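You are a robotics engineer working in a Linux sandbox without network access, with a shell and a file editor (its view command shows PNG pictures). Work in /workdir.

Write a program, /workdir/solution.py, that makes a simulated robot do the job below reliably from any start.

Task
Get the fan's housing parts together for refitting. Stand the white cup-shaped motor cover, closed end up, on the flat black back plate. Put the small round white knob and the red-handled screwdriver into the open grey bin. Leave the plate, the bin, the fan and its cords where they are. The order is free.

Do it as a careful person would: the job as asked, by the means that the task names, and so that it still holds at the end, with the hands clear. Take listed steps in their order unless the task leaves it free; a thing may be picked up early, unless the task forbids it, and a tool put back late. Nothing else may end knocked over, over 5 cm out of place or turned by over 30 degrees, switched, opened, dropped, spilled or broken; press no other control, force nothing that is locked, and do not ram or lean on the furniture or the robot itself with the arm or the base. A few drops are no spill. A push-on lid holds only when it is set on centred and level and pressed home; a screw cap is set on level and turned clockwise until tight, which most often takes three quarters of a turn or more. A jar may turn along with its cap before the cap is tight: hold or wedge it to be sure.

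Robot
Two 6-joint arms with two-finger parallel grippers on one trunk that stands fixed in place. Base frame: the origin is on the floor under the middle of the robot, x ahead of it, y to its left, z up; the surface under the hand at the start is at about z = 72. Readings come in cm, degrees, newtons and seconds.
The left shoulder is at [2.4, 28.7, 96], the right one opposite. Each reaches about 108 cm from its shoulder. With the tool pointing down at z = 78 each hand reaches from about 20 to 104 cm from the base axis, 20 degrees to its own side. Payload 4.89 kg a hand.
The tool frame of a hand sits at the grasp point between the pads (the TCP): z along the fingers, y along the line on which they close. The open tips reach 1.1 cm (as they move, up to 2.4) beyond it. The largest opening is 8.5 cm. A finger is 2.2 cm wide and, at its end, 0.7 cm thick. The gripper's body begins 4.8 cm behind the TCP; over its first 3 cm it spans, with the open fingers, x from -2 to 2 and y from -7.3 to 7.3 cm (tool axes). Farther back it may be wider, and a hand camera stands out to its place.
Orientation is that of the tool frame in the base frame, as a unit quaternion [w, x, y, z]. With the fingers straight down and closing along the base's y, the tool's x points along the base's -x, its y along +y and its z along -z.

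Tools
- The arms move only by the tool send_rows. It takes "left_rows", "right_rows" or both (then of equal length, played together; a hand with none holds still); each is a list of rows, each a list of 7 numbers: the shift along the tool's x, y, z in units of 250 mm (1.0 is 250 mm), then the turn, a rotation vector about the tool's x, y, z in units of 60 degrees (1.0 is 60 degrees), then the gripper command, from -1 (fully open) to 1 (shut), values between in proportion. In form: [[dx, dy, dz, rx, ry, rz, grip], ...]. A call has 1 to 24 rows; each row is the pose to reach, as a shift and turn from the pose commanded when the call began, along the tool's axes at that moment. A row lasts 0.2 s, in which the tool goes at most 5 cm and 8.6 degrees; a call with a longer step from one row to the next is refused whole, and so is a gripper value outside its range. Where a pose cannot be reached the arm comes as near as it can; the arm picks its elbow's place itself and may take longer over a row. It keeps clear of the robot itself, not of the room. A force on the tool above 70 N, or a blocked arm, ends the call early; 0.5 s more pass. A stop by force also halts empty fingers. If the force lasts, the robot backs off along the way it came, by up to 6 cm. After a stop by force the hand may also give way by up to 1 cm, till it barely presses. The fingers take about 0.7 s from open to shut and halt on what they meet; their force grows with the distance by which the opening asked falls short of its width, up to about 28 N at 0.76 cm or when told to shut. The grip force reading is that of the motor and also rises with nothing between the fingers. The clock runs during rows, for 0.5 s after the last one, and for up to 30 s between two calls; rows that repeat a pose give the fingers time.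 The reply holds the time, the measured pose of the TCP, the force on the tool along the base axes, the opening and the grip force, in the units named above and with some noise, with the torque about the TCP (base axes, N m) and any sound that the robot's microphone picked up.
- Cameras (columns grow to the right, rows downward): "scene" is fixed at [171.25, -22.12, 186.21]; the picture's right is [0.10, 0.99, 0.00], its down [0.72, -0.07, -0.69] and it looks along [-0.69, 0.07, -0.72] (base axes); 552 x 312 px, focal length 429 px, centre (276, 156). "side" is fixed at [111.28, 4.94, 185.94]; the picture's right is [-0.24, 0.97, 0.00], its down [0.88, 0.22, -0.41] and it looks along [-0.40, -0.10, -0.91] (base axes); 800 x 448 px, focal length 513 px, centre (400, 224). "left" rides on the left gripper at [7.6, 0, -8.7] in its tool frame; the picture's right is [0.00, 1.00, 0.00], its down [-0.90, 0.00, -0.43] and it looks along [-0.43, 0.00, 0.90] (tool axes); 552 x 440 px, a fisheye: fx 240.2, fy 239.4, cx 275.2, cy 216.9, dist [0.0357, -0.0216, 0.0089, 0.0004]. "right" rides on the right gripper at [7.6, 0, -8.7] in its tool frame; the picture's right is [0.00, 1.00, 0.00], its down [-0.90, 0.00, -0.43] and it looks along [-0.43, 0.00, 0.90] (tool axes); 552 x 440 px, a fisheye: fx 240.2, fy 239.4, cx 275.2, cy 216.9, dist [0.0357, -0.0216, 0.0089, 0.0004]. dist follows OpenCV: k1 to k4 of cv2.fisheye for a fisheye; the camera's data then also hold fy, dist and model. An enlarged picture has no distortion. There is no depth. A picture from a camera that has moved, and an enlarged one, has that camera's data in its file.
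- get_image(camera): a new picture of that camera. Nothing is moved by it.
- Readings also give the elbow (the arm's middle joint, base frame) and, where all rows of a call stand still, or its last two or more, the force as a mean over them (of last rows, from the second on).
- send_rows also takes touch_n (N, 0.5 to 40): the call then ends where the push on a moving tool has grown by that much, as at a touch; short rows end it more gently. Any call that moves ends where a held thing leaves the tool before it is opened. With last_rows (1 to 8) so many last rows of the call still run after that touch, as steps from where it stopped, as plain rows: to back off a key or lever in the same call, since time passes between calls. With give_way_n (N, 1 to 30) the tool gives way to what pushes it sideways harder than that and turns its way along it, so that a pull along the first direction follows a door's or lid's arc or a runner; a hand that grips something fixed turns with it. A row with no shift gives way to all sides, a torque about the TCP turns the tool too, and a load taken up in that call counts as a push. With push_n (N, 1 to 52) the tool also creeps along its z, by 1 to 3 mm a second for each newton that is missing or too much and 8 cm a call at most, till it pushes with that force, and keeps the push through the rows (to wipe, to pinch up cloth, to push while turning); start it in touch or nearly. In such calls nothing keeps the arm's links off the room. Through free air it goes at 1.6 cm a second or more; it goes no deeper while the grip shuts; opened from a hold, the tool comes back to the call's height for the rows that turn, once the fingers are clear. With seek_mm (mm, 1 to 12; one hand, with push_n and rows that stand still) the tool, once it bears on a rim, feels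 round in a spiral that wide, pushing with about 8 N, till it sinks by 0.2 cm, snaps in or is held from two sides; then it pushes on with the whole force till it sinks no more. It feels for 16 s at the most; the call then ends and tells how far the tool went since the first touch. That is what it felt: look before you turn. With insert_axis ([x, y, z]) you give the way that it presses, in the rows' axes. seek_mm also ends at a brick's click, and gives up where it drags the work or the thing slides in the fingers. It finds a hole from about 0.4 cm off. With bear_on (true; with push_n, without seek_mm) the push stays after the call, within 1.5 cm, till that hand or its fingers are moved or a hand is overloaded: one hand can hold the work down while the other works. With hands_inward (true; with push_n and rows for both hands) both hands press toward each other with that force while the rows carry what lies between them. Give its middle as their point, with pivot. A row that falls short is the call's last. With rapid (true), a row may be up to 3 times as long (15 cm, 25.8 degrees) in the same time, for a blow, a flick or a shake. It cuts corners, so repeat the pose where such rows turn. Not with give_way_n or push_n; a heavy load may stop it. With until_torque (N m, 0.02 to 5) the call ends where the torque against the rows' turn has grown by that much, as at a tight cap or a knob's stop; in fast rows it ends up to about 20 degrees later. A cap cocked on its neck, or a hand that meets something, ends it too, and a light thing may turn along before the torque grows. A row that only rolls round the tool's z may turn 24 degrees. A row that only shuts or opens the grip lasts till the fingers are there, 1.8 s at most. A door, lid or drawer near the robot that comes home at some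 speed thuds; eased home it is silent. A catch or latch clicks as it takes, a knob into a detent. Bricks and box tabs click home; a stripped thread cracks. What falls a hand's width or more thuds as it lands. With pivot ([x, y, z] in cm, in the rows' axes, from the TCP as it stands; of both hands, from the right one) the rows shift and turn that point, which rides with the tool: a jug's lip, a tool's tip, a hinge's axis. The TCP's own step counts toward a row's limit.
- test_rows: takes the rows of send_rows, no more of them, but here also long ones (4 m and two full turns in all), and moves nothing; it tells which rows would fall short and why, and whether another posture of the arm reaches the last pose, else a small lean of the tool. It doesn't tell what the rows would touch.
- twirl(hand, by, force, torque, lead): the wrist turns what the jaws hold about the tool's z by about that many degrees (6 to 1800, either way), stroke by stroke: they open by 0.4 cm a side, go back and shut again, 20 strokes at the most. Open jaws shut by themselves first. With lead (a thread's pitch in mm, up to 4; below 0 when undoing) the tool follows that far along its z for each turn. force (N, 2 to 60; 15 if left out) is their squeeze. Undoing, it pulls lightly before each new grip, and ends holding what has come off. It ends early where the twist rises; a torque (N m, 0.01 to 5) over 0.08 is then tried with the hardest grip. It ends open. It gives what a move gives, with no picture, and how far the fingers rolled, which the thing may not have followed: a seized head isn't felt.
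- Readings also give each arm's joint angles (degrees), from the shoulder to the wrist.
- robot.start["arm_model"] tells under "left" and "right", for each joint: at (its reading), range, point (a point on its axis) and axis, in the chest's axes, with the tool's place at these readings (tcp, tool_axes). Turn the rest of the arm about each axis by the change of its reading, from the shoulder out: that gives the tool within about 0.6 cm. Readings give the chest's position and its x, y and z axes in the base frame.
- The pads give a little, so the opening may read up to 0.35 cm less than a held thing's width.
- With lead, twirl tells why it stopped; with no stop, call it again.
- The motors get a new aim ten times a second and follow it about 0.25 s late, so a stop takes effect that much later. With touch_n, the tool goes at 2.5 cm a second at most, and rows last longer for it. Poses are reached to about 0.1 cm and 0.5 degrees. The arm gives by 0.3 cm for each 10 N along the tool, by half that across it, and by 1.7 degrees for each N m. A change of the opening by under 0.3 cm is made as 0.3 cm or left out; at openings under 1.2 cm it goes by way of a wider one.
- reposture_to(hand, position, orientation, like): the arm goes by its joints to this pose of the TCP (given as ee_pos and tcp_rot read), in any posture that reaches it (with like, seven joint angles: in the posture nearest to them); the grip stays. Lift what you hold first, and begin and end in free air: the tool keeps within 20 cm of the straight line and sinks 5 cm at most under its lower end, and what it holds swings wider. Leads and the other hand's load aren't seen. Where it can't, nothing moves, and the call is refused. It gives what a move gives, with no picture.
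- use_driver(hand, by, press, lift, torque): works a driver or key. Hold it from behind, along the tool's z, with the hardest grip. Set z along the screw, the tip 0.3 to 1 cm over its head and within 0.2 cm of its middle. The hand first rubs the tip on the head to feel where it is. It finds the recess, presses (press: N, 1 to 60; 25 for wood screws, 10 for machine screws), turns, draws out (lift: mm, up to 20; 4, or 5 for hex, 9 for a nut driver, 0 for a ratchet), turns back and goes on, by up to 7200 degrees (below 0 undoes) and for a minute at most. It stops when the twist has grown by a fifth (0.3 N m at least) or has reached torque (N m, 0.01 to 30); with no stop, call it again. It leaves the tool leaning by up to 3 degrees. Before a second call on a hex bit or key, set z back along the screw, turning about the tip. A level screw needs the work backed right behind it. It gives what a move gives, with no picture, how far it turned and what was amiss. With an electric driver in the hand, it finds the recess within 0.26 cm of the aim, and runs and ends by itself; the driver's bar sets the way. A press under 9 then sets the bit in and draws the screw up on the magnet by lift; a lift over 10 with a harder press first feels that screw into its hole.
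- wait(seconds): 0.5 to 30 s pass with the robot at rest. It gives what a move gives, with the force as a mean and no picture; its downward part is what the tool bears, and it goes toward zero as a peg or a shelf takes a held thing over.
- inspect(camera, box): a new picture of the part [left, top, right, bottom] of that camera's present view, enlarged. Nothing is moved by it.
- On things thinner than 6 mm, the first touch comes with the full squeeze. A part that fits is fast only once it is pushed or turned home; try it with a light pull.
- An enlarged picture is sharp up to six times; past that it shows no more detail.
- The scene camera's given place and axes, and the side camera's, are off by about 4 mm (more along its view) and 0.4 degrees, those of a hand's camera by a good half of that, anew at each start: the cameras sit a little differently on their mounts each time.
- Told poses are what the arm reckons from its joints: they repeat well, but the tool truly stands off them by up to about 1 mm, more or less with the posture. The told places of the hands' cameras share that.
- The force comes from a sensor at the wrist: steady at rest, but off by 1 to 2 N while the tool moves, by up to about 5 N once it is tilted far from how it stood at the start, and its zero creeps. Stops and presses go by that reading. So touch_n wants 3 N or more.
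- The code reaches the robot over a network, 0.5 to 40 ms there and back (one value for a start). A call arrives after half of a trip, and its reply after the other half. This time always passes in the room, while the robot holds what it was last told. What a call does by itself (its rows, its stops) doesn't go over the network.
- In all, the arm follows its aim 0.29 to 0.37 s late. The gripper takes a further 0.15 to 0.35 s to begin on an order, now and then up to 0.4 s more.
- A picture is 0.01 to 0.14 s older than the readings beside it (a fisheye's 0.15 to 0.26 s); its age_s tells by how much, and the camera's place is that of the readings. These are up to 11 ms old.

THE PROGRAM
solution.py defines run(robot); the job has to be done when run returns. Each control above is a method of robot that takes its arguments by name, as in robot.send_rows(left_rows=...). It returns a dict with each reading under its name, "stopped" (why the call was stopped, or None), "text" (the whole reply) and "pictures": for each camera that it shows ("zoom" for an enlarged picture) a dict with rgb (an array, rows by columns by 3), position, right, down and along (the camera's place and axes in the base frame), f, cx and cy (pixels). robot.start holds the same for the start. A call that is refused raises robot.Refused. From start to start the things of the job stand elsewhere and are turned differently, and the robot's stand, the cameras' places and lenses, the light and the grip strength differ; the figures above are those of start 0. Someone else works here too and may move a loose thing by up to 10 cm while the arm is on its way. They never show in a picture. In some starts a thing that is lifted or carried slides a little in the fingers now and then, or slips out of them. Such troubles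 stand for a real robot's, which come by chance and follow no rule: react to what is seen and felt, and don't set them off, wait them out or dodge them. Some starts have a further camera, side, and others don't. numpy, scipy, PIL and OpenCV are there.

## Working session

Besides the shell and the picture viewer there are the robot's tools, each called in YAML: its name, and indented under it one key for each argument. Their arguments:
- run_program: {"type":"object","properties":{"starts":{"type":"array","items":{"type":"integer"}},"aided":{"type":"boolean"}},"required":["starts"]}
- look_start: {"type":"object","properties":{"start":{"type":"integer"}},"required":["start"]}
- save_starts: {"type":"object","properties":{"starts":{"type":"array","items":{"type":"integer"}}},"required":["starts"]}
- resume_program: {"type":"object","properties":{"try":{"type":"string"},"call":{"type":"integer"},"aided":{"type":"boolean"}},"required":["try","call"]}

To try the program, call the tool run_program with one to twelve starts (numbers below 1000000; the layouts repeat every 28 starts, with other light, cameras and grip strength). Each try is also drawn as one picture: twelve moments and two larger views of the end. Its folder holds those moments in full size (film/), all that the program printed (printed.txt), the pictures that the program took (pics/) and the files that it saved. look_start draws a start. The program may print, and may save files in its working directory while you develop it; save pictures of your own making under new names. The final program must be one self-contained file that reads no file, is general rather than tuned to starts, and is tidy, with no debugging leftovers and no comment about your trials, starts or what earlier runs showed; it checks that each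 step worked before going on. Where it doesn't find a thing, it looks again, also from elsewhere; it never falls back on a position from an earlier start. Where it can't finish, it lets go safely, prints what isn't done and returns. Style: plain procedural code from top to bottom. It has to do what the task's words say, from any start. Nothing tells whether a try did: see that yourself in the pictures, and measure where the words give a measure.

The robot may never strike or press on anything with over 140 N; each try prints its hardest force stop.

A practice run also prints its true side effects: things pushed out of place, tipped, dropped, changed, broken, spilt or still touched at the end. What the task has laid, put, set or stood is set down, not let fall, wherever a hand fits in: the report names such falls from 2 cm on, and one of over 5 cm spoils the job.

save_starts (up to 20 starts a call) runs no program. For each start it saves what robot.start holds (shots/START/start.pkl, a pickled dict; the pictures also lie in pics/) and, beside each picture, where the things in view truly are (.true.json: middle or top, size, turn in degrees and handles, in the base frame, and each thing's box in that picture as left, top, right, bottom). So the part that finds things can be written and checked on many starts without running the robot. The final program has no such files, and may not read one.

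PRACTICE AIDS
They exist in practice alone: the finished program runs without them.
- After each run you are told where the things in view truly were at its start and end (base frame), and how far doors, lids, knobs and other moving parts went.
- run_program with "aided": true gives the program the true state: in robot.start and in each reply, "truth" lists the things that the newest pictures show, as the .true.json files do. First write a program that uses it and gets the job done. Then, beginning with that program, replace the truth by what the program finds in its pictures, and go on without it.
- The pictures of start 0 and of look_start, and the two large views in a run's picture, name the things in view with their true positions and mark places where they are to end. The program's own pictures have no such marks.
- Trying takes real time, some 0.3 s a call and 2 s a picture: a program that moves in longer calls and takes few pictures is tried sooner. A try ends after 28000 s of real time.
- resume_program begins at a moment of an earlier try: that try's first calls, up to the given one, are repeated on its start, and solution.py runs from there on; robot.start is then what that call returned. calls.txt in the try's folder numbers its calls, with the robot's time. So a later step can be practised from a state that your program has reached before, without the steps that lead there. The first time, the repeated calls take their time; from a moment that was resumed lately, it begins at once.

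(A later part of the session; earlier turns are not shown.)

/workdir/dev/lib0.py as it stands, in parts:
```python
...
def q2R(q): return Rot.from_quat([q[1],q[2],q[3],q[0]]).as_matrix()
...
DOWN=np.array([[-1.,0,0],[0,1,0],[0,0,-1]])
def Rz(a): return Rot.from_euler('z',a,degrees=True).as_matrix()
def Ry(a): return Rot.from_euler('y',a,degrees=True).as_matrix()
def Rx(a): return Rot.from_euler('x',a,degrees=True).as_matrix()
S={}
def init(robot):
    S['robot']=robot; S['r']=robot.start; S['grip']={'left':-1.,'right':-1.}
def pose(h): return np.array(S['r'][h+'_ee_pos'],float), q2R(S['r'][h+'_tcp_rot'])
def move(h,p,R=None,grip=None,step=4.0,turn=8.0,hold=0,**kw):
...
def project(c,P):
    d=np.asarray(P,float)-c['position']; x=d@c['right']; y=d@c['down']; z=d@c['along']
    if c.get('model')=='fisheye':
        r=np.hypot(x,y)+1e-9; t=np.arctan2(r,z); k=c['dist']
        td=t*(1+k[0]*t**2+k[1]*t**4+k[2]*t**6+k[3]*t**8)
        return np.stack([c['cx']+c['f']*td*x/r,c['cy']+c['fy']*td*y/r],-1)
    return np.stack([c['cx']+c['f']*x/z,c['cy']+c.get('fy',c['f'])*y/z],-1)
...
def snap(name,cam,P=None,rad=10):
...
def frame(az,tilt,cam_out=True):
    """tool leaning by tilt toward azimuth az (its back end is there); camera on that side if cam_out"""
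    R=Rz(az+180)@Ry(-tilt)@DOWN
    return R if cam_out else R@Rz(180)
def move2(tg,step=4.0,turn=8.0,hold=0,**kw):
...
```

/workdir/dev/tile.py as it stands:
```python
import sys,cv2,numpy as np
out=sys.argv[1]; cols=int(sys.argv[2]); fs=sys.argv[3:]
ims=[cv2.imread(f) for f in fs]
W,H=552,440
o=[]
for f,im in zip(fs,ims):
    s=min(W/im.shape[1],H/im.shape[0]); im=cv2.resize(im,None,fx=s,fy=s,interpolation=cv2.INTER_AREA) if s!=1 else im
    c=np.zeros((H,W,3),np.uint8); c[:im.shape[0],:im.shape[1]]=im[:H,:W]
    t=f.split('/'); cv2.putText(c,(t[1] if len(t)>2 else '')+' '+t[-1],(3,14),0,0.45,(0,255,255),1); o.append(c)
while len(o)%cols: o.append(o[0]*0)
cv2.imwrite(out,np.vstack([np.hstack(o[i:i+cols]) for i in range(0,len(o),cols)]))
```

run_program:
  starts: [0]
  aided: true

```text
start 0: the program ran to its end; ended at 57 s after 51 calls; force stops 0; side effects: none; picture: runs/006_start0/film.png
truly, at the start (base frame, cm): motor cover middle [63.3, 28.6, 79.3], turned -35.0 degrees; back plate middle [65.6, 1.2, 72.4], turned 150.0 degrees; speed knob middle [68.9, -24.8, 73.7], turned -43.0 degrees; parts bin middle [67.4, -45.1, 78.7], turned -89.0 degrees; cross-head screwdriver middle [97.5, -24.4, 73.3], turned 93.0 degrees
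truly, at the end (base frame, cm): motor cover middle [68.8, 6.4, 79.8], turned -36.0 degrees; back plate middle [65.6, 1.2, 72.4], turned 150.0 degrees; speed knob middle [68.9, -24.8, 73.7], turned -43.0 degrees; parts bin middle [67.4, -45.1, 78.7], turned -89.0 degrees; cross-head screwdriver middle [97.5, -24.4, 73.3], turned 93.0 degrees; plate screw middle [83.5, 5.9, 72.2], turned -32.0 degrees; pivot bolt middle [83.3, -1.1, 72.5], turned -93.0 degrees; plate screw middle [82.4, 4.0, 72.2], turned 133.0 degrees; plate screw middle [84.9, 7.6, 72.2], turned 18.0 degrees; plate screw middle [84.5, 6.4, 72.2], turned 67.0 degrees; plate screw middle [84.5, 5.5, 72.2], turned 75.0 degrees; plate screw middle [84.0, 4.7, 72.2], turned 88.0 degrees; pivot nut middle [85.0, 2.1, 72.3], turned -70.0 degrees; front guard middle [104.3, 2.9, 93.0], turned 18.0 degrees; fan rotor middle [106.5, 2.8, 89.9], turned to 0.0 degrees (shut 0.0, open 360.0); swing cord toggle middle [91.1, -30.0, 72.5], turned -98.0 degrees
truly, parts that move: fan rotor turns from 0 (shut) to 360 (open) degrees: 0 at the start, 0 to 0 on the way, 0 at the end
2 None
close 31.8 L [63.18, 28.07, 83.5] [1.6, 2.3, -0.5] [-0.08, -0.12, 0.08] 8.57 R [61.52, 19.05, 83.55] [-0.6, -1.5, -0.1] [-0.05, 0.15, 0.14] 8.52 None
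close 33.1 L [63.22, 28.01, 83.5] [3.5, 8.7, -1.4] [0.02, -0.07, -0.2] 8.57 R [61.62, 19.14, 83.6] [-2.6, -7.8, 0.5] [-0.09, 0.16, 0.45] 8.52 None
   truth [62.4, 23.8, 79.3] -35.0 0
   truth [62.4, 23.8, 79.3] -35.0 0
lift 35.5 L [63.17, 27.98, 85.94] [4.4, 8.0, -1.6] [0.05, 0.01, -0.17] 8.57 R [61.55, 19.15, 86.1] [-3.6, -7.5, -0.4] [-0.03, 0.1, 0.37] 8.57 None
   truth [62.4, 23.7, 81.8] -35.0 1
carry 38.1 L [65.29, 22.17, 85.88] [4.1, 8.1, -1.3] [-0.02, -0.06, -0.1] 8.57 R [63.65, 13.39, 86.05] [-3.3, -6.7, 0.2] [-0.11, 0.16, 0.41] 8.57 None
   truth [64.5, 17.9, 81.7] -36.0 1
carry 40.7 L [67.41, 16.41, 85.9] [3.6, 7.6, -1.2] [0.0, -0.04, -0.14] 8.57 R [65.78, 7.65, 86.08] [-2.8, -6.5, 0.3] [-0.1, 0.17, 0.38] 8.57 None
   truth [66.6, 12.2, 81.7] -36.0 1
carry 43.2 L [69.52, 10.58, 85.85] [4.3, 6.1, -1.3] [0.03, -0.01, -0.03] 8.57 R [67.89, 1.82, 86.02] [-3.7, -5.3, 0.4] [-0.12, 0.11, 0.31] 8.57 None
   truth [68.8, 6.3, 81.7] -36.0 1
   truth [68.8, 6.3, 81.7] -36.0 1
   truth [68.8, 6.3, 81.7] -36.0 1
lower 44.6 L [69.53, 10.63, 85.57] [4.4, 5.9, -1.4] [0.03, -0.07, 0.01] 8.57 R [67.92, 1.81, 85.72] [-3.8, -5.4, 0.2] [-0.04, 0.16, 0.34] 8.52 None
lower 46.0 L [69.5, 10.6, 85.32] [4.2, 6.2, -0.9] [-0.01, -0.04, 0.0] 8.57 R [67.9, 1.81, 85.44] [-3.6, -5.4, 0.2] [-0.09, 0.13, 0.33] 8.52 None
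lower 47.3 L [69.52, 10.59, 84.97] [3.4, 6.8, -1.0] [0.05, -0.07, -0.12] 8.57 R [67.87, 1.83, 85.15] [-2.7, -6.8, 0.6] [-0.07, 0.15, 0.38] 8.52 None
lower 48.6 L [69.55, 10.62, 84.78] [4.0, 6.2, -1.1] [0.03, -0.12, -0.01] 8.57 R [67.93, 1.86, 84.89] [-3.2, -5.9, 0.9] [-0.08, 0.18, 0.36] 8.52 None
lower 50.0 L [69.53, 10.59, 84.42] [3.4, 6.5, -0.9] [0.13, -0.07, -0.11] 8.57 R [67.89, 1.86, 84.53] [-2.3, -6.4, 0.5] [-0.04, 0.2, 0.4] 8.52 None
lower 51.3 L [69.56, 10.63, 84.13] [4.7, 6.2, -0.9] [0.02, 0.01, -0.04] 8.57 R [67.93, 1.85, 84.21] [-3.3, -5.9, 0.7] [-0.07, 0.14, 0.34] 8.52 None
lower 52.6 L [69.52, 10.56, 84.07] [2.7, 5.8, 4.3] [-0.04, 0.02, -0.1] 8.57 R [67.89, 1.8, 84.12] [-4.9, -7.5, 3.7] [-0.03, 0.24, 0.43] 8.52 None
   truth [68.8, 6.4, 79.8] -36.0 0
open 54.8 L [69.69, 12.38, 83.8] [0.0, -0.1, -0.3] [-0.05, 0.0, 0.0] 8.52 R [67.6, 0.04, 83.94] [0.9, 0.5, -0.1] [-0.06, 0.13, -0.01] 8.52 None
   truth [68.8, 6.4, 79.8] -36.0 0
   truth [68.8, 6.4, 79.8] -36.0 0
[68.65        6.48275496 83.5       ]
```

```bash
cd /workdir; head -n 32 $(ls -d runs/*|tail -1)/printed.txt | cut -c1-250
```

```text
   truth [63.3, 28.6, 79.3] -35.0 0
   truth [63.3, 28.6, 79.3] -35.0 0
   truth [63.3, 28.6, 79.3] -35.0 0
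   truth [63.3, 28.6, 79.3] -35.0 0
   truth [63.3, 28.6, 79.3] -35.0 0
   truth [63.3, 28.6, 79.3] -35.0 0
drag start 11.7 L [64.22, 33.99, 83.48] [0.4, -0.1, 0.4] [-0.01, 0.04, 0.01] 8.52 R [50.67, -38.19, 110.58] [0.2, -0.1, 0.5] [0.01, 0.03, 0.0] 8.52 None
   truth [63.3, 28.6, 79.3] -35.0 0
drag 13.5 L [63.68, 31.03, 83.47] [0.2, 0.9, 0.5] [-0.08, 0.05, -0.03] 8.52 R [50.66, -38.19, 110.58] [-0.1, 0.1, 0.3] [-0.02, -0.02, 0.0] 8.52 None
   truth [62.9, 26.8, 79.3] -34.0 0
drag 15.2 L [63.16, 28.1, 83.5] [0.4, 0.8, 0.3] [-0.08, 0.08, 0.0] 8.52 R [50.66, -38.19, 110.58] [0.1, 0.1, 0.5] [-0.01, 0.02, 0.0] 8.52 None
   truth [62.4, 23.9, 79.3] -34.0 0
   truth [62.4, 23.9, 79.3] -34.0 0
hover 20.2 L [63.48, 29.91, 84.47] [-0.1, 0.4, -0.8] [-0.1, -0.03, 0.01] 8.52 R [61.01, 16.05, 97.48] [1.3, 1.1, 0.6] [-0.18, 0.17, 0.01] 8.52 None
down 26.5 L [63.42, 29.25, 83.48] [0.0, 0.5, 0.1] [-0.07, 0.01, 0.0] 8.52 R [61.34, 17.92, 83.56] [1.1, 1.0, 0.1] [-0.13, 0.15, 0.0] 8.52 None
close 27.9 L [63.26, 28.96, 83.46] [-0.3, 0.8, -0.2] [-0.11, -0.04, 0.02] 8.52 R [61.47, 18.22, 83.56] [1.4, 0.4, 0.1] [-0.07, 0.16, 0.04] 8.52 None
close 29.2 L [63.23, 28.66, 83.46] [-0.3, 0.4, -0.2] [-0.06, -0.05, 0.04] 8.52 R [61.49, 18.48, 83.58] [0.6, 0.1, 0.1] [-0.04, 0.08, -0.04] 8.52 None
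close 30.5 L [63.22, 28.37, 83.47] [0.0, 0.5, -0.2] [-0.09, 0.0, 0.0] 8.52 R [61.54, 18.82, 83.56] [1.1, 0.3, 0.1] [-0.06, 0.13, 0.0] 8.52 None
close 31.8 L [63.18, 28.07, 83.5] [1.6, 2.3, -0.5] [-0.08, -0.12, 0.08] 8.57 R [61.52, 19.05, 83.55] [-0.6, -1.5, -0.1] [-0.05, 0.15, 0.14] 8.52 None
close 33.1 L [63.22, 28.01, 83.5] [3.5, 8.7, -1.4] [0.02, -0.07, -0.2] 8.57 R [61.62, 19.14, 83.6] [-2.6, -7.8, 0.5] [-0.09, 0.16, 0.45] 8.52 None
   truth [62.4, 23.8, 79.3] -35.0 0
   truth [62.4, 23.8, 79.3] -35.0 0
lift 35.5 L [63.17, 27.98, 85.94] [4.4, 8.0, -1.6] [0.05, 0.01, -0.17] 8.57 R [61.55, 19.15, 86.1] [-3.6, -7.5, -0.4] [-0.03, 0.1, 0.37] 8.57 None
   truth [62.4, 23.7, 81.8] -35.0 1
carry 38.1 L [65.29, 22.17, 85.88] [4.1, 8.1, -1.3] [-0.02, -0.06, -0.1] 8.57 R [63.65, 13.39, 86.05] [-3.3, -6.7, 0.2] [-0.11, 0.16, 0.41] 8.57 None
   truth [64.5, 17.9, 81.7] -36.0 1
carry 40.7 L [67.41, 16.41, 85.9] [3.6, 7.6, -1.2] [0.0, -0.04, -0.14] 8.57 R [65.78, 7.65, 86.08] [-2.8, -6.5, 0.3] [-0.1, 0.17, 0.38] 8.57 None
   truth [66.6, 12.2, 81.7] -36.0 1
carry 43.2 L [69.52, 10.58, 85.85] [4.3, 6.1, -1.3] [0.03, -0.01, -0.03] 8.57 R [67.89, 1.82, 86.02] [-3.7, -5.3, 0.4] [-0.12, 0.11, 0.31] 8.57 None
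   truth [68.8, 6.3, 81.7] -36.0 1
   truth [68.8, 6.3, 81.7] -36.0 1
   truth [68.8, 6.3, 81.7] -36.0 1
```

```bash
cd /workdir; head -5 runs/005_start0/calls.txt; ls runs/005_start0/film; python3 dev/tile.py dev/t.png 3 $(ls runs/005_start0/film/*.png | head -3) $(ls runs/006_start0/pics/*_left.png | tail -2) $(ls runs/006_start0/pics/*_right.png | tail -1)
```

```text
1 3.4 s send_rows
2 5.5 s send_rows
3 5.5 s get_image
4 6.7 s send_rows
5 6.7 s get_image
00_0s.png
01_5s.png
02_16s.png
03_21s.png
04_27s.png
05_34s.png
06_37s.png
07_44s.png
08_49s.png
09_53s.png
10_57s.png
11_57s.png
```

View /workdir/dev/t.png

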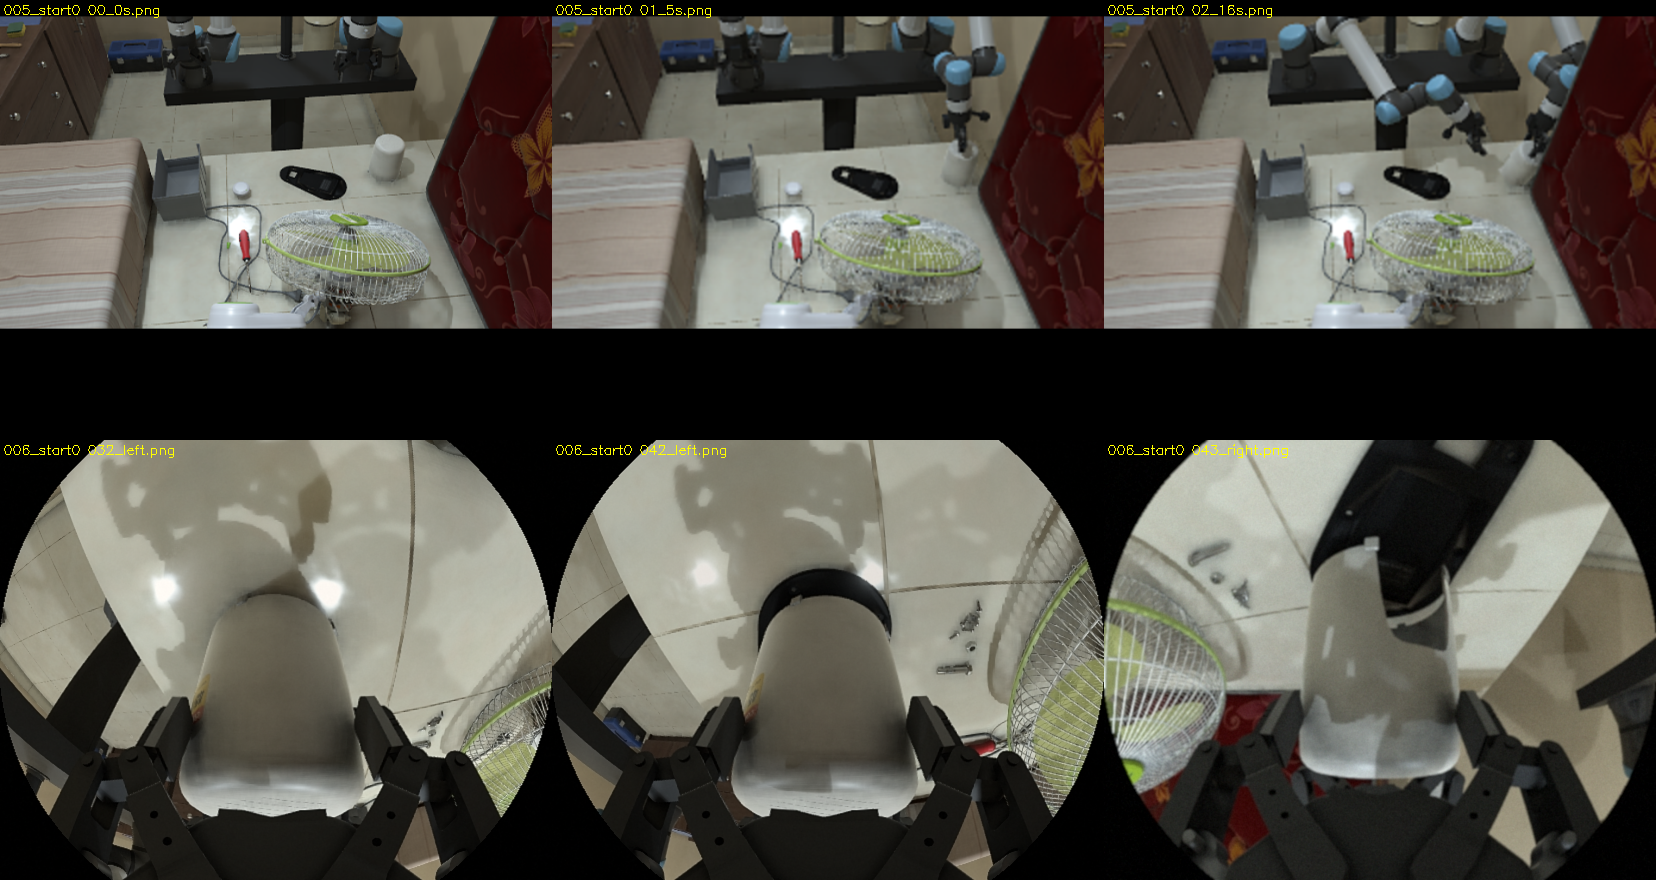

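```bash
cd /workdir; cat > dev/e4.py <<'E'
def G(w): return 1-2*w/8.5
def unit(az): return np.array([np.cos(np.radians(az)),np.sin(np.radians(az)),0])
def setgrip(h,g):
    S['grip'][h]=g; S['r']=S['robot'].send_rows(**{h+'_rows':[[0,0,0,0,0,0,g]]*3})
def all3():
    r=S['robot'].get_image(camera='scene'); r2=S['robot'].get_image(camera='right')
    T={t['name']:t for t in r['truth']+r2['truth']}
    print('     ',[(n[-5:],T[n]['centre'],T[n]['yaw'],T[n]['tilt']) for n in ('parts bin','speed knob','cross-head screwdriver') if n in T]); return T
def sh(tag):
    r=S['r']; print(tag,r['time'],r['right_ee_pos'],r['right_contact_force'],r['right_torque'],r['right_gripper_width'],r['right_gripper_force'],r['stopped'])
def run(robot):
    init(robot); Z=np.array([0,0,1.]); h='right'
    T={t['name']:t for t in robot.start['truth']}
    b=np.array(T['parts bin']['centre']); B=Rz(1)@Rx(3.6); floor=b-B[:,2]*5.95
    R=frame(183,16)
    for dz in (16,7):
        s=np.array(T['cross-head screwdriver']['centre']); az=T['cross-head screwdriver']['yaw']-90; d=unit(az)
        g=s-4.9*d; g[2]=73.55; R=frame(az+180,16); tcp=g-R[:,2]*1.0
        if dz==16: move(h,[70,g[1]-3,102],R,grip=G(5.2))
        move(h,tcp-R[:,2]*dz,R); sh('hover'); T=all3()
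    move(h,tcp,R,step=1.5,touch_n=5); sh('down'); move(h,tcp,R,hold=1); sh('down')
    setgrip(h,1); sh('shut'); T=all3()
    move(h,tcp-R[:,2]*4,R,step=1); sh('up'); T=all3()
    move(h,tcp-R[:,2]*20,R); sh('up'); T=all3()
    th=-19
    R2=B@frame(180+th,16); d=B@unit(th)
    tip=floor+B@np.array([10.5,-6.0,1.55]); g=tip-15.8*d; tcp=g-R2[:,2]*1.0
    move(h,tcp+B@[-1.5,0,18],R2); sh('over'); T=all3()
    move(h,tcp+B@[-1.5,0,7],R2,touch_n=4); sh('in'); T=all3()
    move(h,tcp+B@[0,0,7],R2,touch_n=4); sh('fwd'); T=all3()
    for dz in (4,2,0.6,0.3,0,-0.3):
        move(h,tcp+B@[0,0,dz],R2,step=0.5,touch_n=4); sh(f'low {dz}'); T=all3()
        if S['r']['stopped']: break
    setgrip(h,G(4.2)); sh('open'); T=all3()
    move(h,pose(h)[0]+B@[0,0,16],R2,step=2); sh('out'); T=all3()
    for dz in (16,7):
        k=np.array(T['speed knob']['centre']); k[2]=75.2; R=frame(90,0)
        move(h,k+Z*dz,R,grip=-1); sh('hover'); T=all3()
    move(h,k,R,step=1.5,touch_n=5); sh('down'); T=all3()
    setgrip(h,1); sh('shut'); T=all3()
    move(h,k+Z*17,R,step=2); sh('up'); T=all3()
    R2=B@Ry(-6)@frame(90,0); tcp=floor+B@[1.5,2.3,3.2]
    move(h,tcp+B[:,2]*17,R2); sh('over'); T=all3()
    for dz in (6,2,0.6,0.3,0,-0.3,-0.6):
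        move(h,tcp+B@[0,0,dz],R2,step=1,touch_n=4); sh(f'low {dz}'); T=all3()
        if S['r']['stopped']: break
    setgrip(h,G(7.6)); sh('open'); T=all3()
    move(h,pose(h)[0]+B@[0,0,16],R2,step=2); sh('out'); T=all3()
    move(h,b+[-5,0,22],DOWN); snap('end','right',b,14)
E
cat dev/lib0.py dev/e4.py > solution.py
```

```text
(no output)
```

run_program:
  starts: [15]
  aided: true

```text
start 15: the program ran to its end; ended at 71 s after 96 calls; force stops 0; side effects: none; picture: runs/007_start15/film.png
truly, at the start (base frame, cm): motor cover middle [58.4, 40.1, 79.3], turned -97.0 degrees; back plate middle [64.8, 14.7, 72.4], turned 159.0 degrees; speed knob middle [72.3, -14.7, 73.7], turned -140.0 degrees; parts bin middle [72.4, -30.1, 78.7], turned -89.0 degrees; cross-head screwdriver middle [102.5, -9.4, 73.3], turned 93.0 degrees
truly, at the end (base frame, cm): motor cover middle [58.4, 40.1, 79.3], turned -97.0 degrees; back plate middle [64.8, 14.7, 72.4], turned 159.0 degrees; speed knob middle [74.2, -27.8, 74.6], turned -138.0 degrees; parts bin middle [72.4, -30.0, 78.6], turned -89.0 degrees; cross-head screwdriver middle [72.7, -32.3, 73.9], turned 71.0 degrees; swing cord toggle middle [96.1, -15.0, 72.5], turned -98.0 degrees
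truly, parts that move: fan base turns from -8 (shut) to 25 (open) degrees: 0 at the start, 0 to 0 on the way, 0 at the end; fan rotor turns from 0 (shut) to 360 (open) degrees: 0 at the start, 0 to 0 on the way, 0 at the end; swivel neck turns from -40 (shut) to 40 (open) degrees: -24.6 at the start, -24.6 to -24.6 on the way, -24.6 at the end; speed switch turns from 0 (shut) to 360 (open) degrees: -0 at the start, -0 to -0 on the way, -0 at the end
-0.3] [0.03, -0.03, 0.0] 6.12 30.1 None
      [('s bin', [72.4, -30.0, 78.6], -89.0, 3), (' knob', [72.2, -14.7, 73.8], -140.0, 2), ('river', [72.7, -32.3, 73.9], 71.0, 94)]
up 49.7 [72.3, -14.67, 92.21] [-0.4, -0.4, -1.4] [0.04, -0.07, 0.0] 6.12 29.6 None
      [('s bin', [72.4, -30.0, 78.6], -89.0, 3), (' knob', [72.2, -14.7, 90.8], -140.0, 2), ('river', [72.7, -32.3, 73.9], 71.0, 94)]
over 51.3 [73.84, -28.62, 93.08] [-0.1, 0.1, -0.6] [-0.03, -0.01, -0.02] 6.12 29.9 None
      [('s bin', [72.4, -30.0, 78.6], -89.0, 3), (' knob', [73.9, -28.5, 91.7], -139.0, 5), ('river', [72.7, -32.3, 73.9], 71.0, 94)]
low 6 56.5 [73.9, -27.87, 82.09] [0.1, 0.3, -0.5] [-0.05, 0.01, 0.0] 6.12 30.1 None
      [('s bin', [72.4, -30.0, 78.6], -89.0, 3), (' knob', [74.0, -27.8, 80.7], -139.0, 5), ('river', [72.7, -32.3, 73.9], 71.0, 94)]
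low 2 58.9 [73.82, -27.75, 78.12] [-0.4, -0.3, -0.5] [0.04, -0.06, 0.01] 6.12 30.2 None
      [('s bin', [72.4, -30.0, 78.6], -89.0, 3), (' knob', [73.9, -27.7, 76.7], -138.0, 5), ('river', [72.7, -32.3, 73.9], 71.0, 94)]
low 0.6 60.2 [73.81, -27.65, 76.68] [-0.2, -0.5, -0.3] [0.06, -0.02, 0.01] 6.12 29.5 None
      [('s bin', [72.4, -30.0, 78.6], -89.0, 3), (' knob', [73.9, -27.5, 75.3], -139.0, 5), ('river', [72.7, -32.3, 73.9], 71.0, 94)]
low 0.3 61.2 [73.93, -27.65, 76.75] [-0.2, -0.5, -0.4] [0.04, -0.04, 0.01] 6.12 29.7 None
      [('s bin', [72.4, -30.0, 78.6], -89.0, 3), (' knob', [74.0, -27.6, 75.4], -139.0, 5), ('river', [72.7, -32.3, 73.9], 71.0, 94)]
low 0 62.2 [74.05, -27.84, 76.78] [-0.5, -0.3, -0.4] [0.02, -0.08, 0.0] 6.12 29.6 None
      [('s bin', [72.4, -30.0, 78.6], -89.0, 3), (' knob', [74.2, -27.8, 75.4], -139.0, 5), ('river', [72.7, -32.3, 73.9], 71.0, 94)]
low -0.3 63.3 [74.18, -27.85, 76.88] [-0.2, -0.2, -0.6] [0.01, -0.03, 0.0] 6.12 30.3 stopped in row 2 (right hand): the arm was blocked (forearm on something outside); the commanded pose is now the measured one
      [('s bin', [72.4, -30.0, 78.6], -89.0, 3), (' knob', [74.3, -27.8, 75.5], -139.0, 6), ('river', [72.7, -32.3, 73.9], 71.0, 94)]
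open 65.3 [74.01, -27.84, 76.78] [0.3, -0.2, -0.3] [0.0, 0.05, 0.01] 7.6 0.1 None
      [('s bin', [72.4, -30.0, 78.6], -89.0, 3), (' knob', [74.2, -27.8, 74.6], -138.0, 3), ('river', [72.7, -32.3, 73.9], 71.0, 94)]
out 67.8 [74.22, -28.88, 92.61] [0.3, 0.8, -0.5] [-0.11, 0.05, -0.02] 7.6 0.1 None
      [('s bin', [72.4, -30.0, 78.6], -89.0, 3), (' knob', [74.2, -27.8, 74.6], -138.0, 3), ('river', [72.7, -32.3, 73.9], 71.0, 94)]
```

```bash
cd /workdir; head -n 30 $(ls -d runs/*|tail -1)/printed.txt | cut -c1-200
```

```text
hover 4.0 [92.92, -9.96, 89.88] [-0.6, -0.3, -1.3] [0.01, -0.13, -0.02] 5.25 0.0 None
      [('s bin', [72.4, -30.1, 78.7], -89.0, 4), (' knob', [72.3, -14.7, 73.7], -140.0, 0), ('river', [102.5, -9.4, 73.3], 93.0, 93)]
hover 5.4 [95.53, -9.73, 81.29] [-0.7, -0.2, -0.7] [0.01, -0.11, 0.01] 5.25 0.1 None
      [('s bin', [72.4, -30.1, 78.7], -89.0, 4), (' knob', [72.3, -14.7, 73.7], -140.0, 0), ('river', [102.5, -9.4, 73.3], 93.0, 93)]
down 9.0 [97.34, -9.71, 74.5] [-0.5, 0.0, -0.6] [-0.03, -0.08, -0.01] 5.25 0.0 None
down 10.1 [97.32, -9.67, 74.52] [-0.5, -0.2, -0.6] [0.01, -0.07, 0.0] 5.25 0.0 None
shut 11.7 [97.33, -9.62, 74.51] [-0.2, -1.0, -0.4] [0.04, -0.02, 0.02] 3.12 29.7 None
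      [('s bin', [72.4, -30.1, 78.7], -89.0, 4), (' knob', [72.3, -14.7, 73.7], -140.0, 0), ('river', [102.5, -9.3, 73.3], 93.0, 93)]
up 13.5 [96.24, -9.77, 78.34] [-1.1, -0.3, -1.9] [0.02, -0.17, -0.01] 3.12 29.6 None
      [('s bin', [72.4, -30.1, 78.7], -89.0, 4), (' knob', [72.3, -14.7, 73.7], -140.0, 0), ('river', [101.5, -9.5, 77.1], 93.0, 93)]
up 15.3 [91.75, -9.94, 93.75] [-0.6, -0.4, -2.0] [0.02, -0.09, 0.0] 3.12 30.4 None
      [('s bin', [72.4, -30.1, 78.7], -89.0, 4), (' knob', [72.3, -14.7, 73.7], -140.0, 0), ('river', [96.9, -9.7, 92.6], 93.0, 93)]
over 17.9 [66.34, -32.01, 93.16] [-0.3, -0.3, -1.6] [0.02, -0.05, 0.0] 3.12 30.0 None
      [('s bin', [72.4, -30.1, 78.7], -89.0, 4), (' knob', [72.3, -14.7, 73.7], -140.0, 0), ('river', [71.3, -33.5, 91.8], 72.0, 94)]
in 23.0 [66.2, -31.23, 82.25] [-0.4, -0.2, -1.3] [0.01, -0.05, 0.0] 3.12 29.7 None
      [('s bin', [72.4, -30.1, 78.7], -89.0, 4), (' knob', [72.3, -14.7, 73.7], -140.0, 0), ('river', [71.2, -32.8, 80.8], 72.0, 94)]
fwd 24.4 [67.73, -31.1, 82.2] [-0.8, -0.4, -1.9] [0.02, -0.13, 0.01] 3.12 29.5 None
      [('s bin', [72.4, -30.1, 78.7], -89.0, 4), (' knob', [72.3, -14.7, 73.7], -140.0, 0), ('river', [72.7, -32.7, 80.8], 72.0, 94)]
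low 4 26.4 [67.71, -31.04, 79.2] [-0.4, -0.1, -1.5] [-0.02, -0.06, 0.01] 3.12 30.1 None
      [('s bin', [72.4, -30.1, 78.7], -89.0, 4), (' knob', [72.3, -14.7, 73.7], -140.0, 0), ('river', [72.7, -32.6, 77.8], 71.0, 94)]
low 2 28.0 [67.66, -30.82, 77.19] [-0.5, -0.3, -1.6] [0.01, -0.09, 0.01] 3.12 29.6 None
      [('s bin', [72.4, -30.1, 78.7], -89.0, 4), (' knob', [72.3, -14.7, 73.7], -140.0, 0), ('river', [72.6, -32.4, 75.8], 71.0, 94)]
low 0.6 29.4 [67.76, -30.72, 75.85] [-0.3, -0.3, -1.3] [0.02, -0.05, 0.02] 3.12 30.1 None
      [('s bin', [72.4, -30.1, 78.7], -89.0, 4), (' knob', [72.3, -14.7, 73.7], -140.0, 0), ('river', [72.8, -32.2, 74.5], 72.0, 94)]
low 0.3 30.3 [67.76, -30.8, 75.51] [-0.8, -0.1, -1.6] [-0.01, -0.14, 0.01] 3.12 29.4 None
      [('s bin', [72.4, -30.1, 78.7], -89.0, 4), (' knob', [72.3, -14.7, 73.7], -140.0, 0), ('river', [72.7, -32.3, 74.1], 72.0, 94)]
low 0 31.3 [67.65, -30.69, 75.25] [-0.4, 0.0, 0.7] [-0.06, -0.07, 0.0] 3.12 30.7 None
      [('s bin', [72.4, -30.0, 78.6], -89.0, 3), (' knob', [72.3, -14.7, 73.7], -140.0, 0), ('river', [72.7, -32.3, 73.9], 71.0, 94)]
low -0.3 32.5 [67.69, -30.7, 75.25] [-0.2, 0.6, 0.1] [-0.1, -0.1, -0.02] 3.12 29.3 stopped in row 1 (right hand): the force on the tool changed by as much as was asked; the commanded pose now lies on 
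      [('s bin', [72.4, -30.0, 78.6], -89.0, 3), (' knob', [72.3, -14.7, 73.7], -140.0, 0), ('river', [72.7, -32.3, 73.9], 71.0, 94)]
```

```bash
cd /workdir; cat >> dev/lib0.py <<'E'
def G(w): return 1-2*w/8.5
def unit(az): return np.array([np.cos(np.radians(az)),np.sin(np.radians(az)),0])
def fk(h,r=None):
    r=r or S['r']; m=S['robot'].start['arm_model'][h]; q=np.array(r[h+'_joint angles'])-m['at']
    R=np.eye(3); t=np.zeros(3); P=[]
    for a,p,ax in zip(q,m['point'],m['axis']):
        P.append(R@p+t+[0,0,96]); 
        Q=Rot.from_rotvec(np.array(ax)*a,degrees=True).as_matrix(); t=R@(p-Q@p)+t; R=R@Q
    return np.array(P)
E
cat > dev/e5.py <<'E'
def run(robot):
    init(robot); Z=np.array([0,0,1.]); h='right'; np.set_printoptions(precision=1,suppress=True)
    T={t['name']:t for t in robot.start['truth']}
    b=np.array(T['parts bin']['centre']); b[2]=0
    def probe(h,p,d,R,tag):
        move(h,b+p,R,grip=1); move(h,b+p+np.array(d),R,step=0.5,touch_n=3); print(tag,pose(h)[0]-b,np.array(S['r'][h+'_contact_force']),(S['r']['stopped'] or '')[:60]); move(h,b+p,R)
    move(h,b+[0,-15,108],DOWN,grip=1)
    for p in ([5,-18,102],[-4,-18,102],[-7,-18,102],[-10,-18,102]): probe(h,p,[0,0,-6],DOWN,'top(z-2.4)')
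    move(h,b+[-16,-18,102],DOWN); probe(h,[-16,-18,95],[10,0,0],DOWN,'front(x+1.1)')
    move(h,b+[-16,-18,104],DOWN);move(h,b+[3,-4,104],DOWN); probe(h,[3,-4,95.5],[0,-8,0],DOWN,'side(y-0.7)')
    # forearm on bed
    move(h,b+[0,0,104],DOWN)
    R=frame(90,0); 
    move(h,b+[-1.5,3,92],R); move(h,b+[-1.5,3,80],R)
    for x,lean in ((1.5,6),(-1.5,10),(-1.5,6),(-1.5,0),(-4,0)):
        R=Ry(-lean)@frame(90,0); move(h,b+[x,2.5,82],R)
        for z in (79,78,77,76.5,76,75.6):
            move(h,b+[x,2.5,z],R,hold=1); e=pose(h)[0]-b-[x,2.5,z]
            if e[2]>0.25: break
        print('forearm',x,lean,z,e,'J4',fk(h)[4]-b,'W',fk(h)[5]-b); move(h,b+[x,2.5,82],R)
    move(h,b+[0,2.5,100],R)
    h='left'; R=frame(270,0)
    move(h,b+[0,70,104],R,grip=1); 
    R=frame(180,20); move(h,b+[0,92,100],R); probe(h,[0,92,90],[12,0,0],R,'mat front (x+1.85)')
    probe(h,[0,87,90],[12,0,0],R,'mat front (x+1.85)')
    move(h,b+[0,70,100],R);R=frame(270,25); move(h,b+[14,76,95],R); probe(h,[14,76,90],[0,12,0],R,'mat face(y+2)')
E
cat dev/lib0.py dev/e5.py > solution.py
```

```text
(no output)
```

run_program:
  starts: [15]
  aided: true

```text
start 15: the program ran to its end; ended at 116 s after 77 calls; force stops 0; side effects: none; picture: runs/008_start15/film.png
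truly, at the start (base frame, cm): motor cover middle [58.4, 40.1, 79.3], turned -97.0 degrees; back plate middle [64.8, 14.7, 72.4], turned 159.0 degrees; speed knob middle [72.3, -14.7, 73.7], turned -140.0 degrees; parts bin middle [72.4, -30.1, 78.7], turned -89.0 degrees; cross-head screwdriver middle [102.5, -9.4, 73.3], turned 93.0 degrees
truly, at the end (base frame, cm): motor cover middle [58.4, 40.1, 79.3], turned -97.0 degrees; back plate middle [64.8, 14.7, 72.4], turned 159.0 degrees; speed knob middle [72.3, -14.7, 73.7], turned -140.0 degrees; parts bin middle [72.4, -30.1, 78.7], turned -89.0 degrees; cross-head screwdriver middle [102.5, -9.4, 73.3], turned 93.0 degrees; front guard middle [109.3, 17.9, 93.0], turned 18.0 degrees; pivot bolt middle [88.3, 13.9, 72.5], turned -93.0 degrees; fan rotor middle [111.5, 17.8, 89.9], turned to 0.0 degrees (shut 0.0, open 360.0); swing cord toggle middle [96.1, -15.0, 72.5], turned -98.0 degrees; mains cord middle [100.0, -12.8, 73.1]
truly, parts that move: fan rotor turns from 0 (shut) to 360 (open) degrees: 0 at the start, 0 to 0 on the way, 0 at the end
top(z-2.4) [  5.  -18.   98.1] [ 0.1 -0.3  1.1] stopped in row 11 (right hand): the force on the tool change
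top(z-2.4) [ -4.  -18.1  98.1] [ 0.1 -0.1  1.4] stopped in row 10 (right hand): the force on the tool change
top(z-2.4) [ -7.  -17.9  97.6] [-1.4 -0.2  0.8] stopped in row 12 (right hand): the force on the tool change
top(z-2.4) [-10. -18.  96.] [ 0.  -0.1 -0.1] 
front(x+1.1) [ -8.  -18.   95.1] [-1.1 -0.1 -0.5] stopped in row 18 (right hand): the force on the tool change
side(y-0.7) [ 3.  -9.6 95.5] [0.1 1.7 0.1] stopped in row 14 (right hand): the force on the tool change
forearm 1.5 6 76.5 [ 0.  -0.   0.4] J4 [-10.8 -10.3  99.8] W [-11.    2.4  99.8]
forearm -1.5 10 75.6 [-0.  0.  0.] J4 [-15.4 -10.4  97.6] W [-15.5   2.3  97.6]
forearm -1.5 6 75.6 [0. 0. 0.] J4 [-13.6 -10.2  98.7] W [-13.9   2.5  98.7]
forearm -1.5 0 75.6 [ 0.  -0.1  0. ] J4 [-11.2 -10.2  99.8] W [-11.4   2.5  99.8]
forearm -4 0 75.6 [ 0.  -0.1  0. ] J4 [-13.8 -10.5  99.9] W [-14.    2.2  99.9]
mat front (x+1.85) [ 4.7 92.  90.1] [-0.6 -0.3  0.2] stopped in row 12 (left hand): the force on the tool changed
mat front (x+1.85) [ 5.4 87.  90. ] [0.4 0.1 0.1] stopped in row 13 (left hand): the force on the tool changed
mat face(y+2) [14.1 83.5 90.3] [ 2.3  2.  -3.5] stopped in row 20 (left hand): the arm was blocked (forearm
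```

```bash
cd /workdir; cat > dev/e6.py <<'E'
LOG=[]
def rec(tag,cam,P=None,rad=10):
    robot=S['robot']; r=robot.get_image(camera=cam); c=dict(r['pictures'][cam]); TT.update({t['name']:t for t in r['truth']})
    if cam in('left','right'): c['tool']=(np.array(r[cam+'_ee_pos']),q2R(r[cam+'_tcp_rot']),r[cam+'_gripper_width'])
    LOG.append((tag,c,dict(TT)))
    if P is not None:
        u,v=project(c,P); s=c['f']*rad/np.linalg.norm(np.array(P)-c['position']); H,W=c['rgb'].shape[:2]
        z=dict(robot.inspect(camera=cam,box=[int(max(0,u-s)),int(max(0,v-s)),int(min(W,u+s)),int(min(H,v+s))])['pictures']['zoom']); z['tool']=c.get('tool')
        LOG.append((tag+'z',z,dict(TT)))
TT={}
def at(n): return np.array(TT[n]['centre'])
def run(robot):
    init(robot); Z=np.array([0,0,1.]); LOG.clear(); TT.clear(); TT.update({t['name']:t for t in robot.start['truth']})
    move2({'right':([52,-26,112],DOWN),'left':([50,22,112],DOWN)},hold=1); rec('R1','right'); rec('L1','left'); rec('S1','scene')
    move2({'right':([68,-22,108],frame(180,12)),'left':([54,36,112],frame(180,5))},hold=1); rec('R2','right'); rec('L2','left')
    b=at('parts bin'); 
    move('right',[b[0]-1,b[1]+1,101],frame(180,-12),hold=1); rec('bin','right',b+Z*5,15)
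    s=at('cross-head screwdriver'); g=s-4.9*unit(3); R=frame(183,16)
    move('right',[70,g[1]-3,102],R,grip=G(5.2))
    for dz in (17,8):
        s=at('cross-head screwdriver'); g=s-4.9*unit(3)
        move('right',g-R[:,2]*dz,R,hold=1); rec(f'sd{dz}','right',g if dz==8 else None,9)
    move('right',g-R[:,2]*22,R,grip=-1)
    for dz in (20,9):
        k=at('speed knob'); move('right',k+Z*dz,frame(90,4),hold=1); rec(f'knob{dz}','right',k if dz==9 else None,7)
    move('right',k+Z*25,frame(90,4))
    p=at('back plate'); move('right',[p[0],p[1]-3,98],frame(180,-10),hold=1); rec('plate','right',p,16)
    move('right',[50,-25,108],DOWN)
    for dz in (22,13):
        c=at('motor cover'); move('left',c+[-1,-2,dz],frame(90,-25),hold=1); rec(f'cover{dz}','left',c if dz==13 else None,11)
    pickle.dump(LOG,open('log.pkl','wb'))
E
cat dev/lib0.py dev/e6.py > solution.py
```

```text
(no output)
```

run_program:
  starts: [31,32,35,36,37,38]
  aided: true

```text
start 31: the program crashed; ended at 2 s after 2 calls; force stops 0; side effects: none; picture: runs/009_start31/film.png
truly, at the start (base frame, cm): motor cover middle [59.0, 43.3, 79.3], turned 30.0 degrees; back plate middle [50.8, 5.6, 72.4], turned 34.0 degrees; speed knob middle [53.6, -22.6, 73.7], turned -173.0 degrees; parts bin middle [57.4, -35.1, 78.7], turned -89.0 degrees; cross-head screwdriver middle [87.5, -14.4, 73.3], turned 93.0 degrees; pivot bolt middle [73.3, 8.9, 72.5], turned -93.0 degrees; front guard middle [94.3, 12.9, 93.0], turned 18.0 degrees
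truly, at the end (base frame, cm): motor cover middle [59.0, 43.3, 79.3], turned 30.0 degrees; back plate middle [50.8, 5.6, 72.4], turned 34.0 degrees; speed knob middle [53.6, -22.6, 73.7], turned -173.0 degrees; parts bin middle [57.4, -35.1, 78.7], turned -89.0 degrees; cross-head screwdriver middle [87.5, -14.4, 73.3], turned 93.0 degrees
Traceback (most recent call last):
  File "solution.py", line 113, in run
    move2({'right':([52,-26,112],DOWN),'left':([50,22,112],DOWN)},hold=1); rec('R1','right'); rec('L1','left'); rec('S1','scene')
                                                                           ~~~^^^^^^^^^^^^^^
  File "solution.py", line 103, in rec
    if cam in('left','right'): c['tool']=(np.array(r[cam+'_ee_pos']),q2R(r[cam+'_tcp_rot']),r[cam+'_gripper_width'])
                                                   ~^^^^^^^^^^^^^^^
KeyError: 'right_ee_pos'

start 32: the program crashed; ended at 2 s after 2 calls; force stops 0; side effects: none; picture: runs/009_start32/film.png
truly, at the start (base frame, cm): motor cover middle [51.8, 43.2, 79.3], turned -91.0 degrees; back plate middle [47.6, 6.2, 72.4], turned 96.0 degrees; speed knob middle [41.9, -27.6, 73.7], turned -21.0 degrees; parts bin middle [57.4, -45.1, 78.7], turned -89.0 degrees; cross-head screwdriver middle [87.5, -24.4, 73.3], turned 93.0 degrees; swing cord toggle middle [81.1, -30.0, 72.5], turned -98.0 degrees; mains cord middle [85.0, -27.8, 73.1]
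truly, at the end (base frame, cm): motor cover middle [51.8, 43.2, 79.3], turned -91.0 degrees; back plate middle [47.6, 6.2, 72.4], turned 96.0 degrees; speed knob middle [41.9, -27.6, 73.7], turned -21.0 degrees; parts bin middle [57.4, -45.1, 78.7], turned -89.0 degrees; cross-head screwdriver middle [87.5, -24.4, 73.3], turned 93.0 degrees
Traceback (most recent call last):
  File "solution.py", line 113, in run
    move2({'right':([52,-26,112],DOWN),'left':([50,22,112],DOWN)},hold=1); rec('R1','right'); rec('L1','left'); rec('S1','scene')
                                                                           ~~~^^^^^^^^^^^^^^
  File "solution.py", line 103, in rec
    if cam in('left','right'): c['tool']=(np.array(r[cam+'_ee_pos']),q2R(r[cam+'_tcp_rot']),r[cam+'_gripper_width'])
                                                   ~^^^^^^^^^^^^^^^
KeyError: 'right_ee_pos'

start 35: the program crashed; ended at 1 s after 2 calls; force stops 0; side effects: none; picture: runs/009_start35/film.png
truly, at the start (base frame, cm): motor cover middle [58.4, 40.1, 79.3], turned -149.0 degrees; back plate middle [50.9, 0.1, 72.4], turned -12.0 degrees; speed knob middle [48.8, -21.7, 73.7], turned 147.0 degrees; parts bin middle [62.4, -35.1, 78.7], turned -89.0 degrees; cross-head screwdriver middle [92.5, -14.4, 73.3], turned 93.0 degrees
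truly, at the end (base frame, cm): motor cover middle [58.4, 40.1, 79.3], turned -149.0 degrees; back plate middle [50.9, 0.1, 72.4], turned -12.0 degrees; speed knob middle [48.8, -21.7, 73.7], turned 147.0 degrees; parts bin middle [62.4, -35.1, 78.7], turned -89.0 degrees; cross-head screwdriver middle [92.5, -14.4, 73.3], turned 93.0 degrees
Traceback (most recent call last):
  File "solution.py", line 113, in run
    move2({'right':([52,-26,112],DOWN),'left':([50,22,112],DOWN)},hold=1); rec('R1','right'); rec('L1','left'); rec('S1','scene')
                                                                           ~~~^^^^^^^^^^^^^^
  File "solution.py", line 103, in rec
    if cam in('left','right'): c['tool']=(np.array(r[cam+'_ee_pos']),q2R(r[cam+'_tcp_rot']),r[cam+'_gripper_width'])
                                                   ~^^^^^^^^^^^^^^^
KeyError: 'right_ee_pos'

start 36: the program crashed; ended at 1 s after 2 calls; force stops 0; side effects: none; picture: runs/009_start36/film.png
truly, at the start (base frame, cm): motor cover middle [56.2, 51.9, 79.3], turned -66.0 degrees; back plate middle [52.8, 5.0, 72.4], turned 139.0 degrees; speed knob middle [53.1, -16.3, 73.7], turned -153.0 degrees; parts bin middle [62.4, -35.1, 78.7], turned -89.0 degrees; cross-head screwdriver middle [92.5, -14.4, 73.3], turned 93.0 degrees
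truly, at the end (base frame, cm): motor cover middle [56.2, 51.9, 79.3], turned -66.0 degrees; back plate middle [52.8, 5.0, 72.4], turned 139.0 degrees; speed knob middle [53.1, -16.3, 73.7], turned -153.0 degrees; parts bin middle [62.4, -35.1, 78.7], turned -89.0 degrees; cross-head screwdriver middle [92.5, -14.4, 73.3], turned 93.0 degrees
Traceback (most recent call last):
  File "solution.py", line 113, in run
    move2({'right':([52,-26,112],DOWN),'left':([50,22,112],DOWN)},hold=1); rec('R1','right'); rec('L1','left'); rec('S1','scene')
                                                                           ~~~^^^^^^^^^^^^^^
  File "solution.py", line 103, in rec
    if cam in('left','right'): c['tool']=(np.array(r[cam+'_ee_pos']),q2R(r[cam+'_tcp_rot']),r[cam+'_gripper_width'])
                                                   ~^^^^^^^^^^^^^^^
KeyError: 'right_ee_pos'

start 37: the program crashed; ended at 2 s after 2 calls; force stops 0; side effects: none; picture: runs/009_start37/film.png
truly, at the start (base frame, cm): motor cover middle [43.4, 39.9, 79.3], turned 6.0 degrees; back plate middle [49.4, 3.1, 72.4], turned 112.0 degrees; speed knob middle [41.6, -20.0, 73.7], turned 112.0 degrees; parts bin middle [57.4, -35.1, 78.7], turned -89.0 degrees; cross-head screwdriver middle [87.5, -14.4, 73.3], turned 93.0 degrees; swing cord toggle middle [81.1, -20.0, 72.5], turned -98.0 degrees; front guard middle [94.3, 12.9, 93.0], turned 18.0 degrees; mains cord middle [85.0, -17.8, 73.1]
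truly, at the end (base frame, cm): motor cover middle [43.4, 39.9, 79.3], turned 6.0 degrees; back plate middle [49.4, 3.1, 72.4], turned 112.0 degrees; speed knob middle [41.6, -20.0, 73.7], turned 112.0 degrees; parts bin middle [57.4, -35.1, 78.7], turned -89.0 degrees; cross-head screwdriver middle [87.5, -14.4, 73.3], turned 93.0 degrees
Traceback (most recent call last):
  File "solution.py", line 113, in run
    move2({'right':([52,-26,112],DOWN),'left':([50,22,112],DOWN)},hold=1); rec('R1','right'); rec('L1','left'); rec('S1','scene')
                                                                           ~~~^^^^^^^^^^^^^^
  File "solution.py", line 103, in rec
    if cam in('left','right'): c['tool']=(np.array(r[cam+'_ee_pos']),q2R(r[cam+'_tcp_rot']),r[cam+'_gripper_width'])
                                                   ~^^^^^^^^^^^^^^^
KeyError: 'right_ee_pos'

start 38: the program crashed; ended at 2 s after 2 calls; force stops 0; side effects: none; picture: runs/009_start38/film.png
truly, at the start (base frame, cm): motor cover middle [57.9, 33.4, 79.3], turned -67.0 degrees; back plate middle [45.8, -4.2, 72.4], turned -163.0 degrees; speed knob middle [52.7, -25.1, 73.7], turned -107.0 degrees; parts bin middle [52.4, -40.1, 78.7], turned -89.0 degrees; cross-head screwdriver middle [82.5, -19.4, 73.3], turned 93.0 degrees; front guard middle [89.3, 7.9, 93.0], turned 18.0 degrees; swing cord toggle middle [76.1, -25.0, 72.5], turned -98.0 degrees; pivot bolt middle [68.3, 3.9, 72.5], turned -93.0 degrees; pivot nut middle [70.0, 7.1, 72.3], turned -70.0 degrees; fan rotor middle [91.5, 7.8, 89.9], turned to 0.0 degrees (shut 0.0, open 360.0)
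truly, at the end (base frame, cm): motor cover middle [57.9, 33.4, 79.3], turned -67.0 degrees; back plate middle [45.8, -4.2, 72.4], turned -163.0 degrees; speed knob middle [52.7, -25.1, 73.7], turned -107.0 degrees; parts bin middle [52.4, -40.1, 78.7], turned -89.0 degrees; cross-head screwdriver middle [82.5, -19.4, 73.3], turned 93.0 degrees; front guard middle [89.3, 7.9, 93.0], turned 18.0 degrees
truly, parts that move: fan rotor turns from 0 (shut) to 360 (open) degrees: 0 at the start, 0 to 0 on the way, 0 at the end
Traceback (most recent call last):
  File "solution.py", line 113, in run
    move2({'right':([52,-26,112],DOWN),'left':([50,22,112],DOWN)},hold=1); rec('R1','right'); rec('L1','left'); rec('S1','scene')
                                                                           ~~~^^^^^^^^^^^^^^
  File "solution.py", line 103, in rec
    if cam in('left','right'): c['tool']=(np.array(r[cam+'_ee_pos']),q2R(r[cam+'_tcp_rot']),r[cam+'_gripper_width'])
                                                   ~^^^^^^^^^^^^^^^
KeyError: 'right_ee_pos'
```

```bash
cd /workdir; sed -i "s/c\['tool'\]=(np.array(r\[cam+'_ee_pos'\]),q2R(r\[cam+'_tcp_rot'\]),r\[cam+'_gripper_width'\])/c['tool']=(*pose(cam),S['r'][cam+'_gripper_width'])/" dev/e6.py; cat dev/lib0.py dev/e6.py > solution.py; rm -rf runs/009_*; grep -n "tool'\]" dev/e6.py | head -2
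```

```text
4:    if cam in('left','right'): c['tool']=(*pose(cam),S['r'][cam+'_gripper_width'])
8:        z=dict(robot.inspect(camera=cam,box=[int(max(0,u-s)),int(max(0,v-s)),int(min(W,u+s)),int(min(H,v+s))])['pictures']['zoom']); z['tool']=c.get('tool')
```

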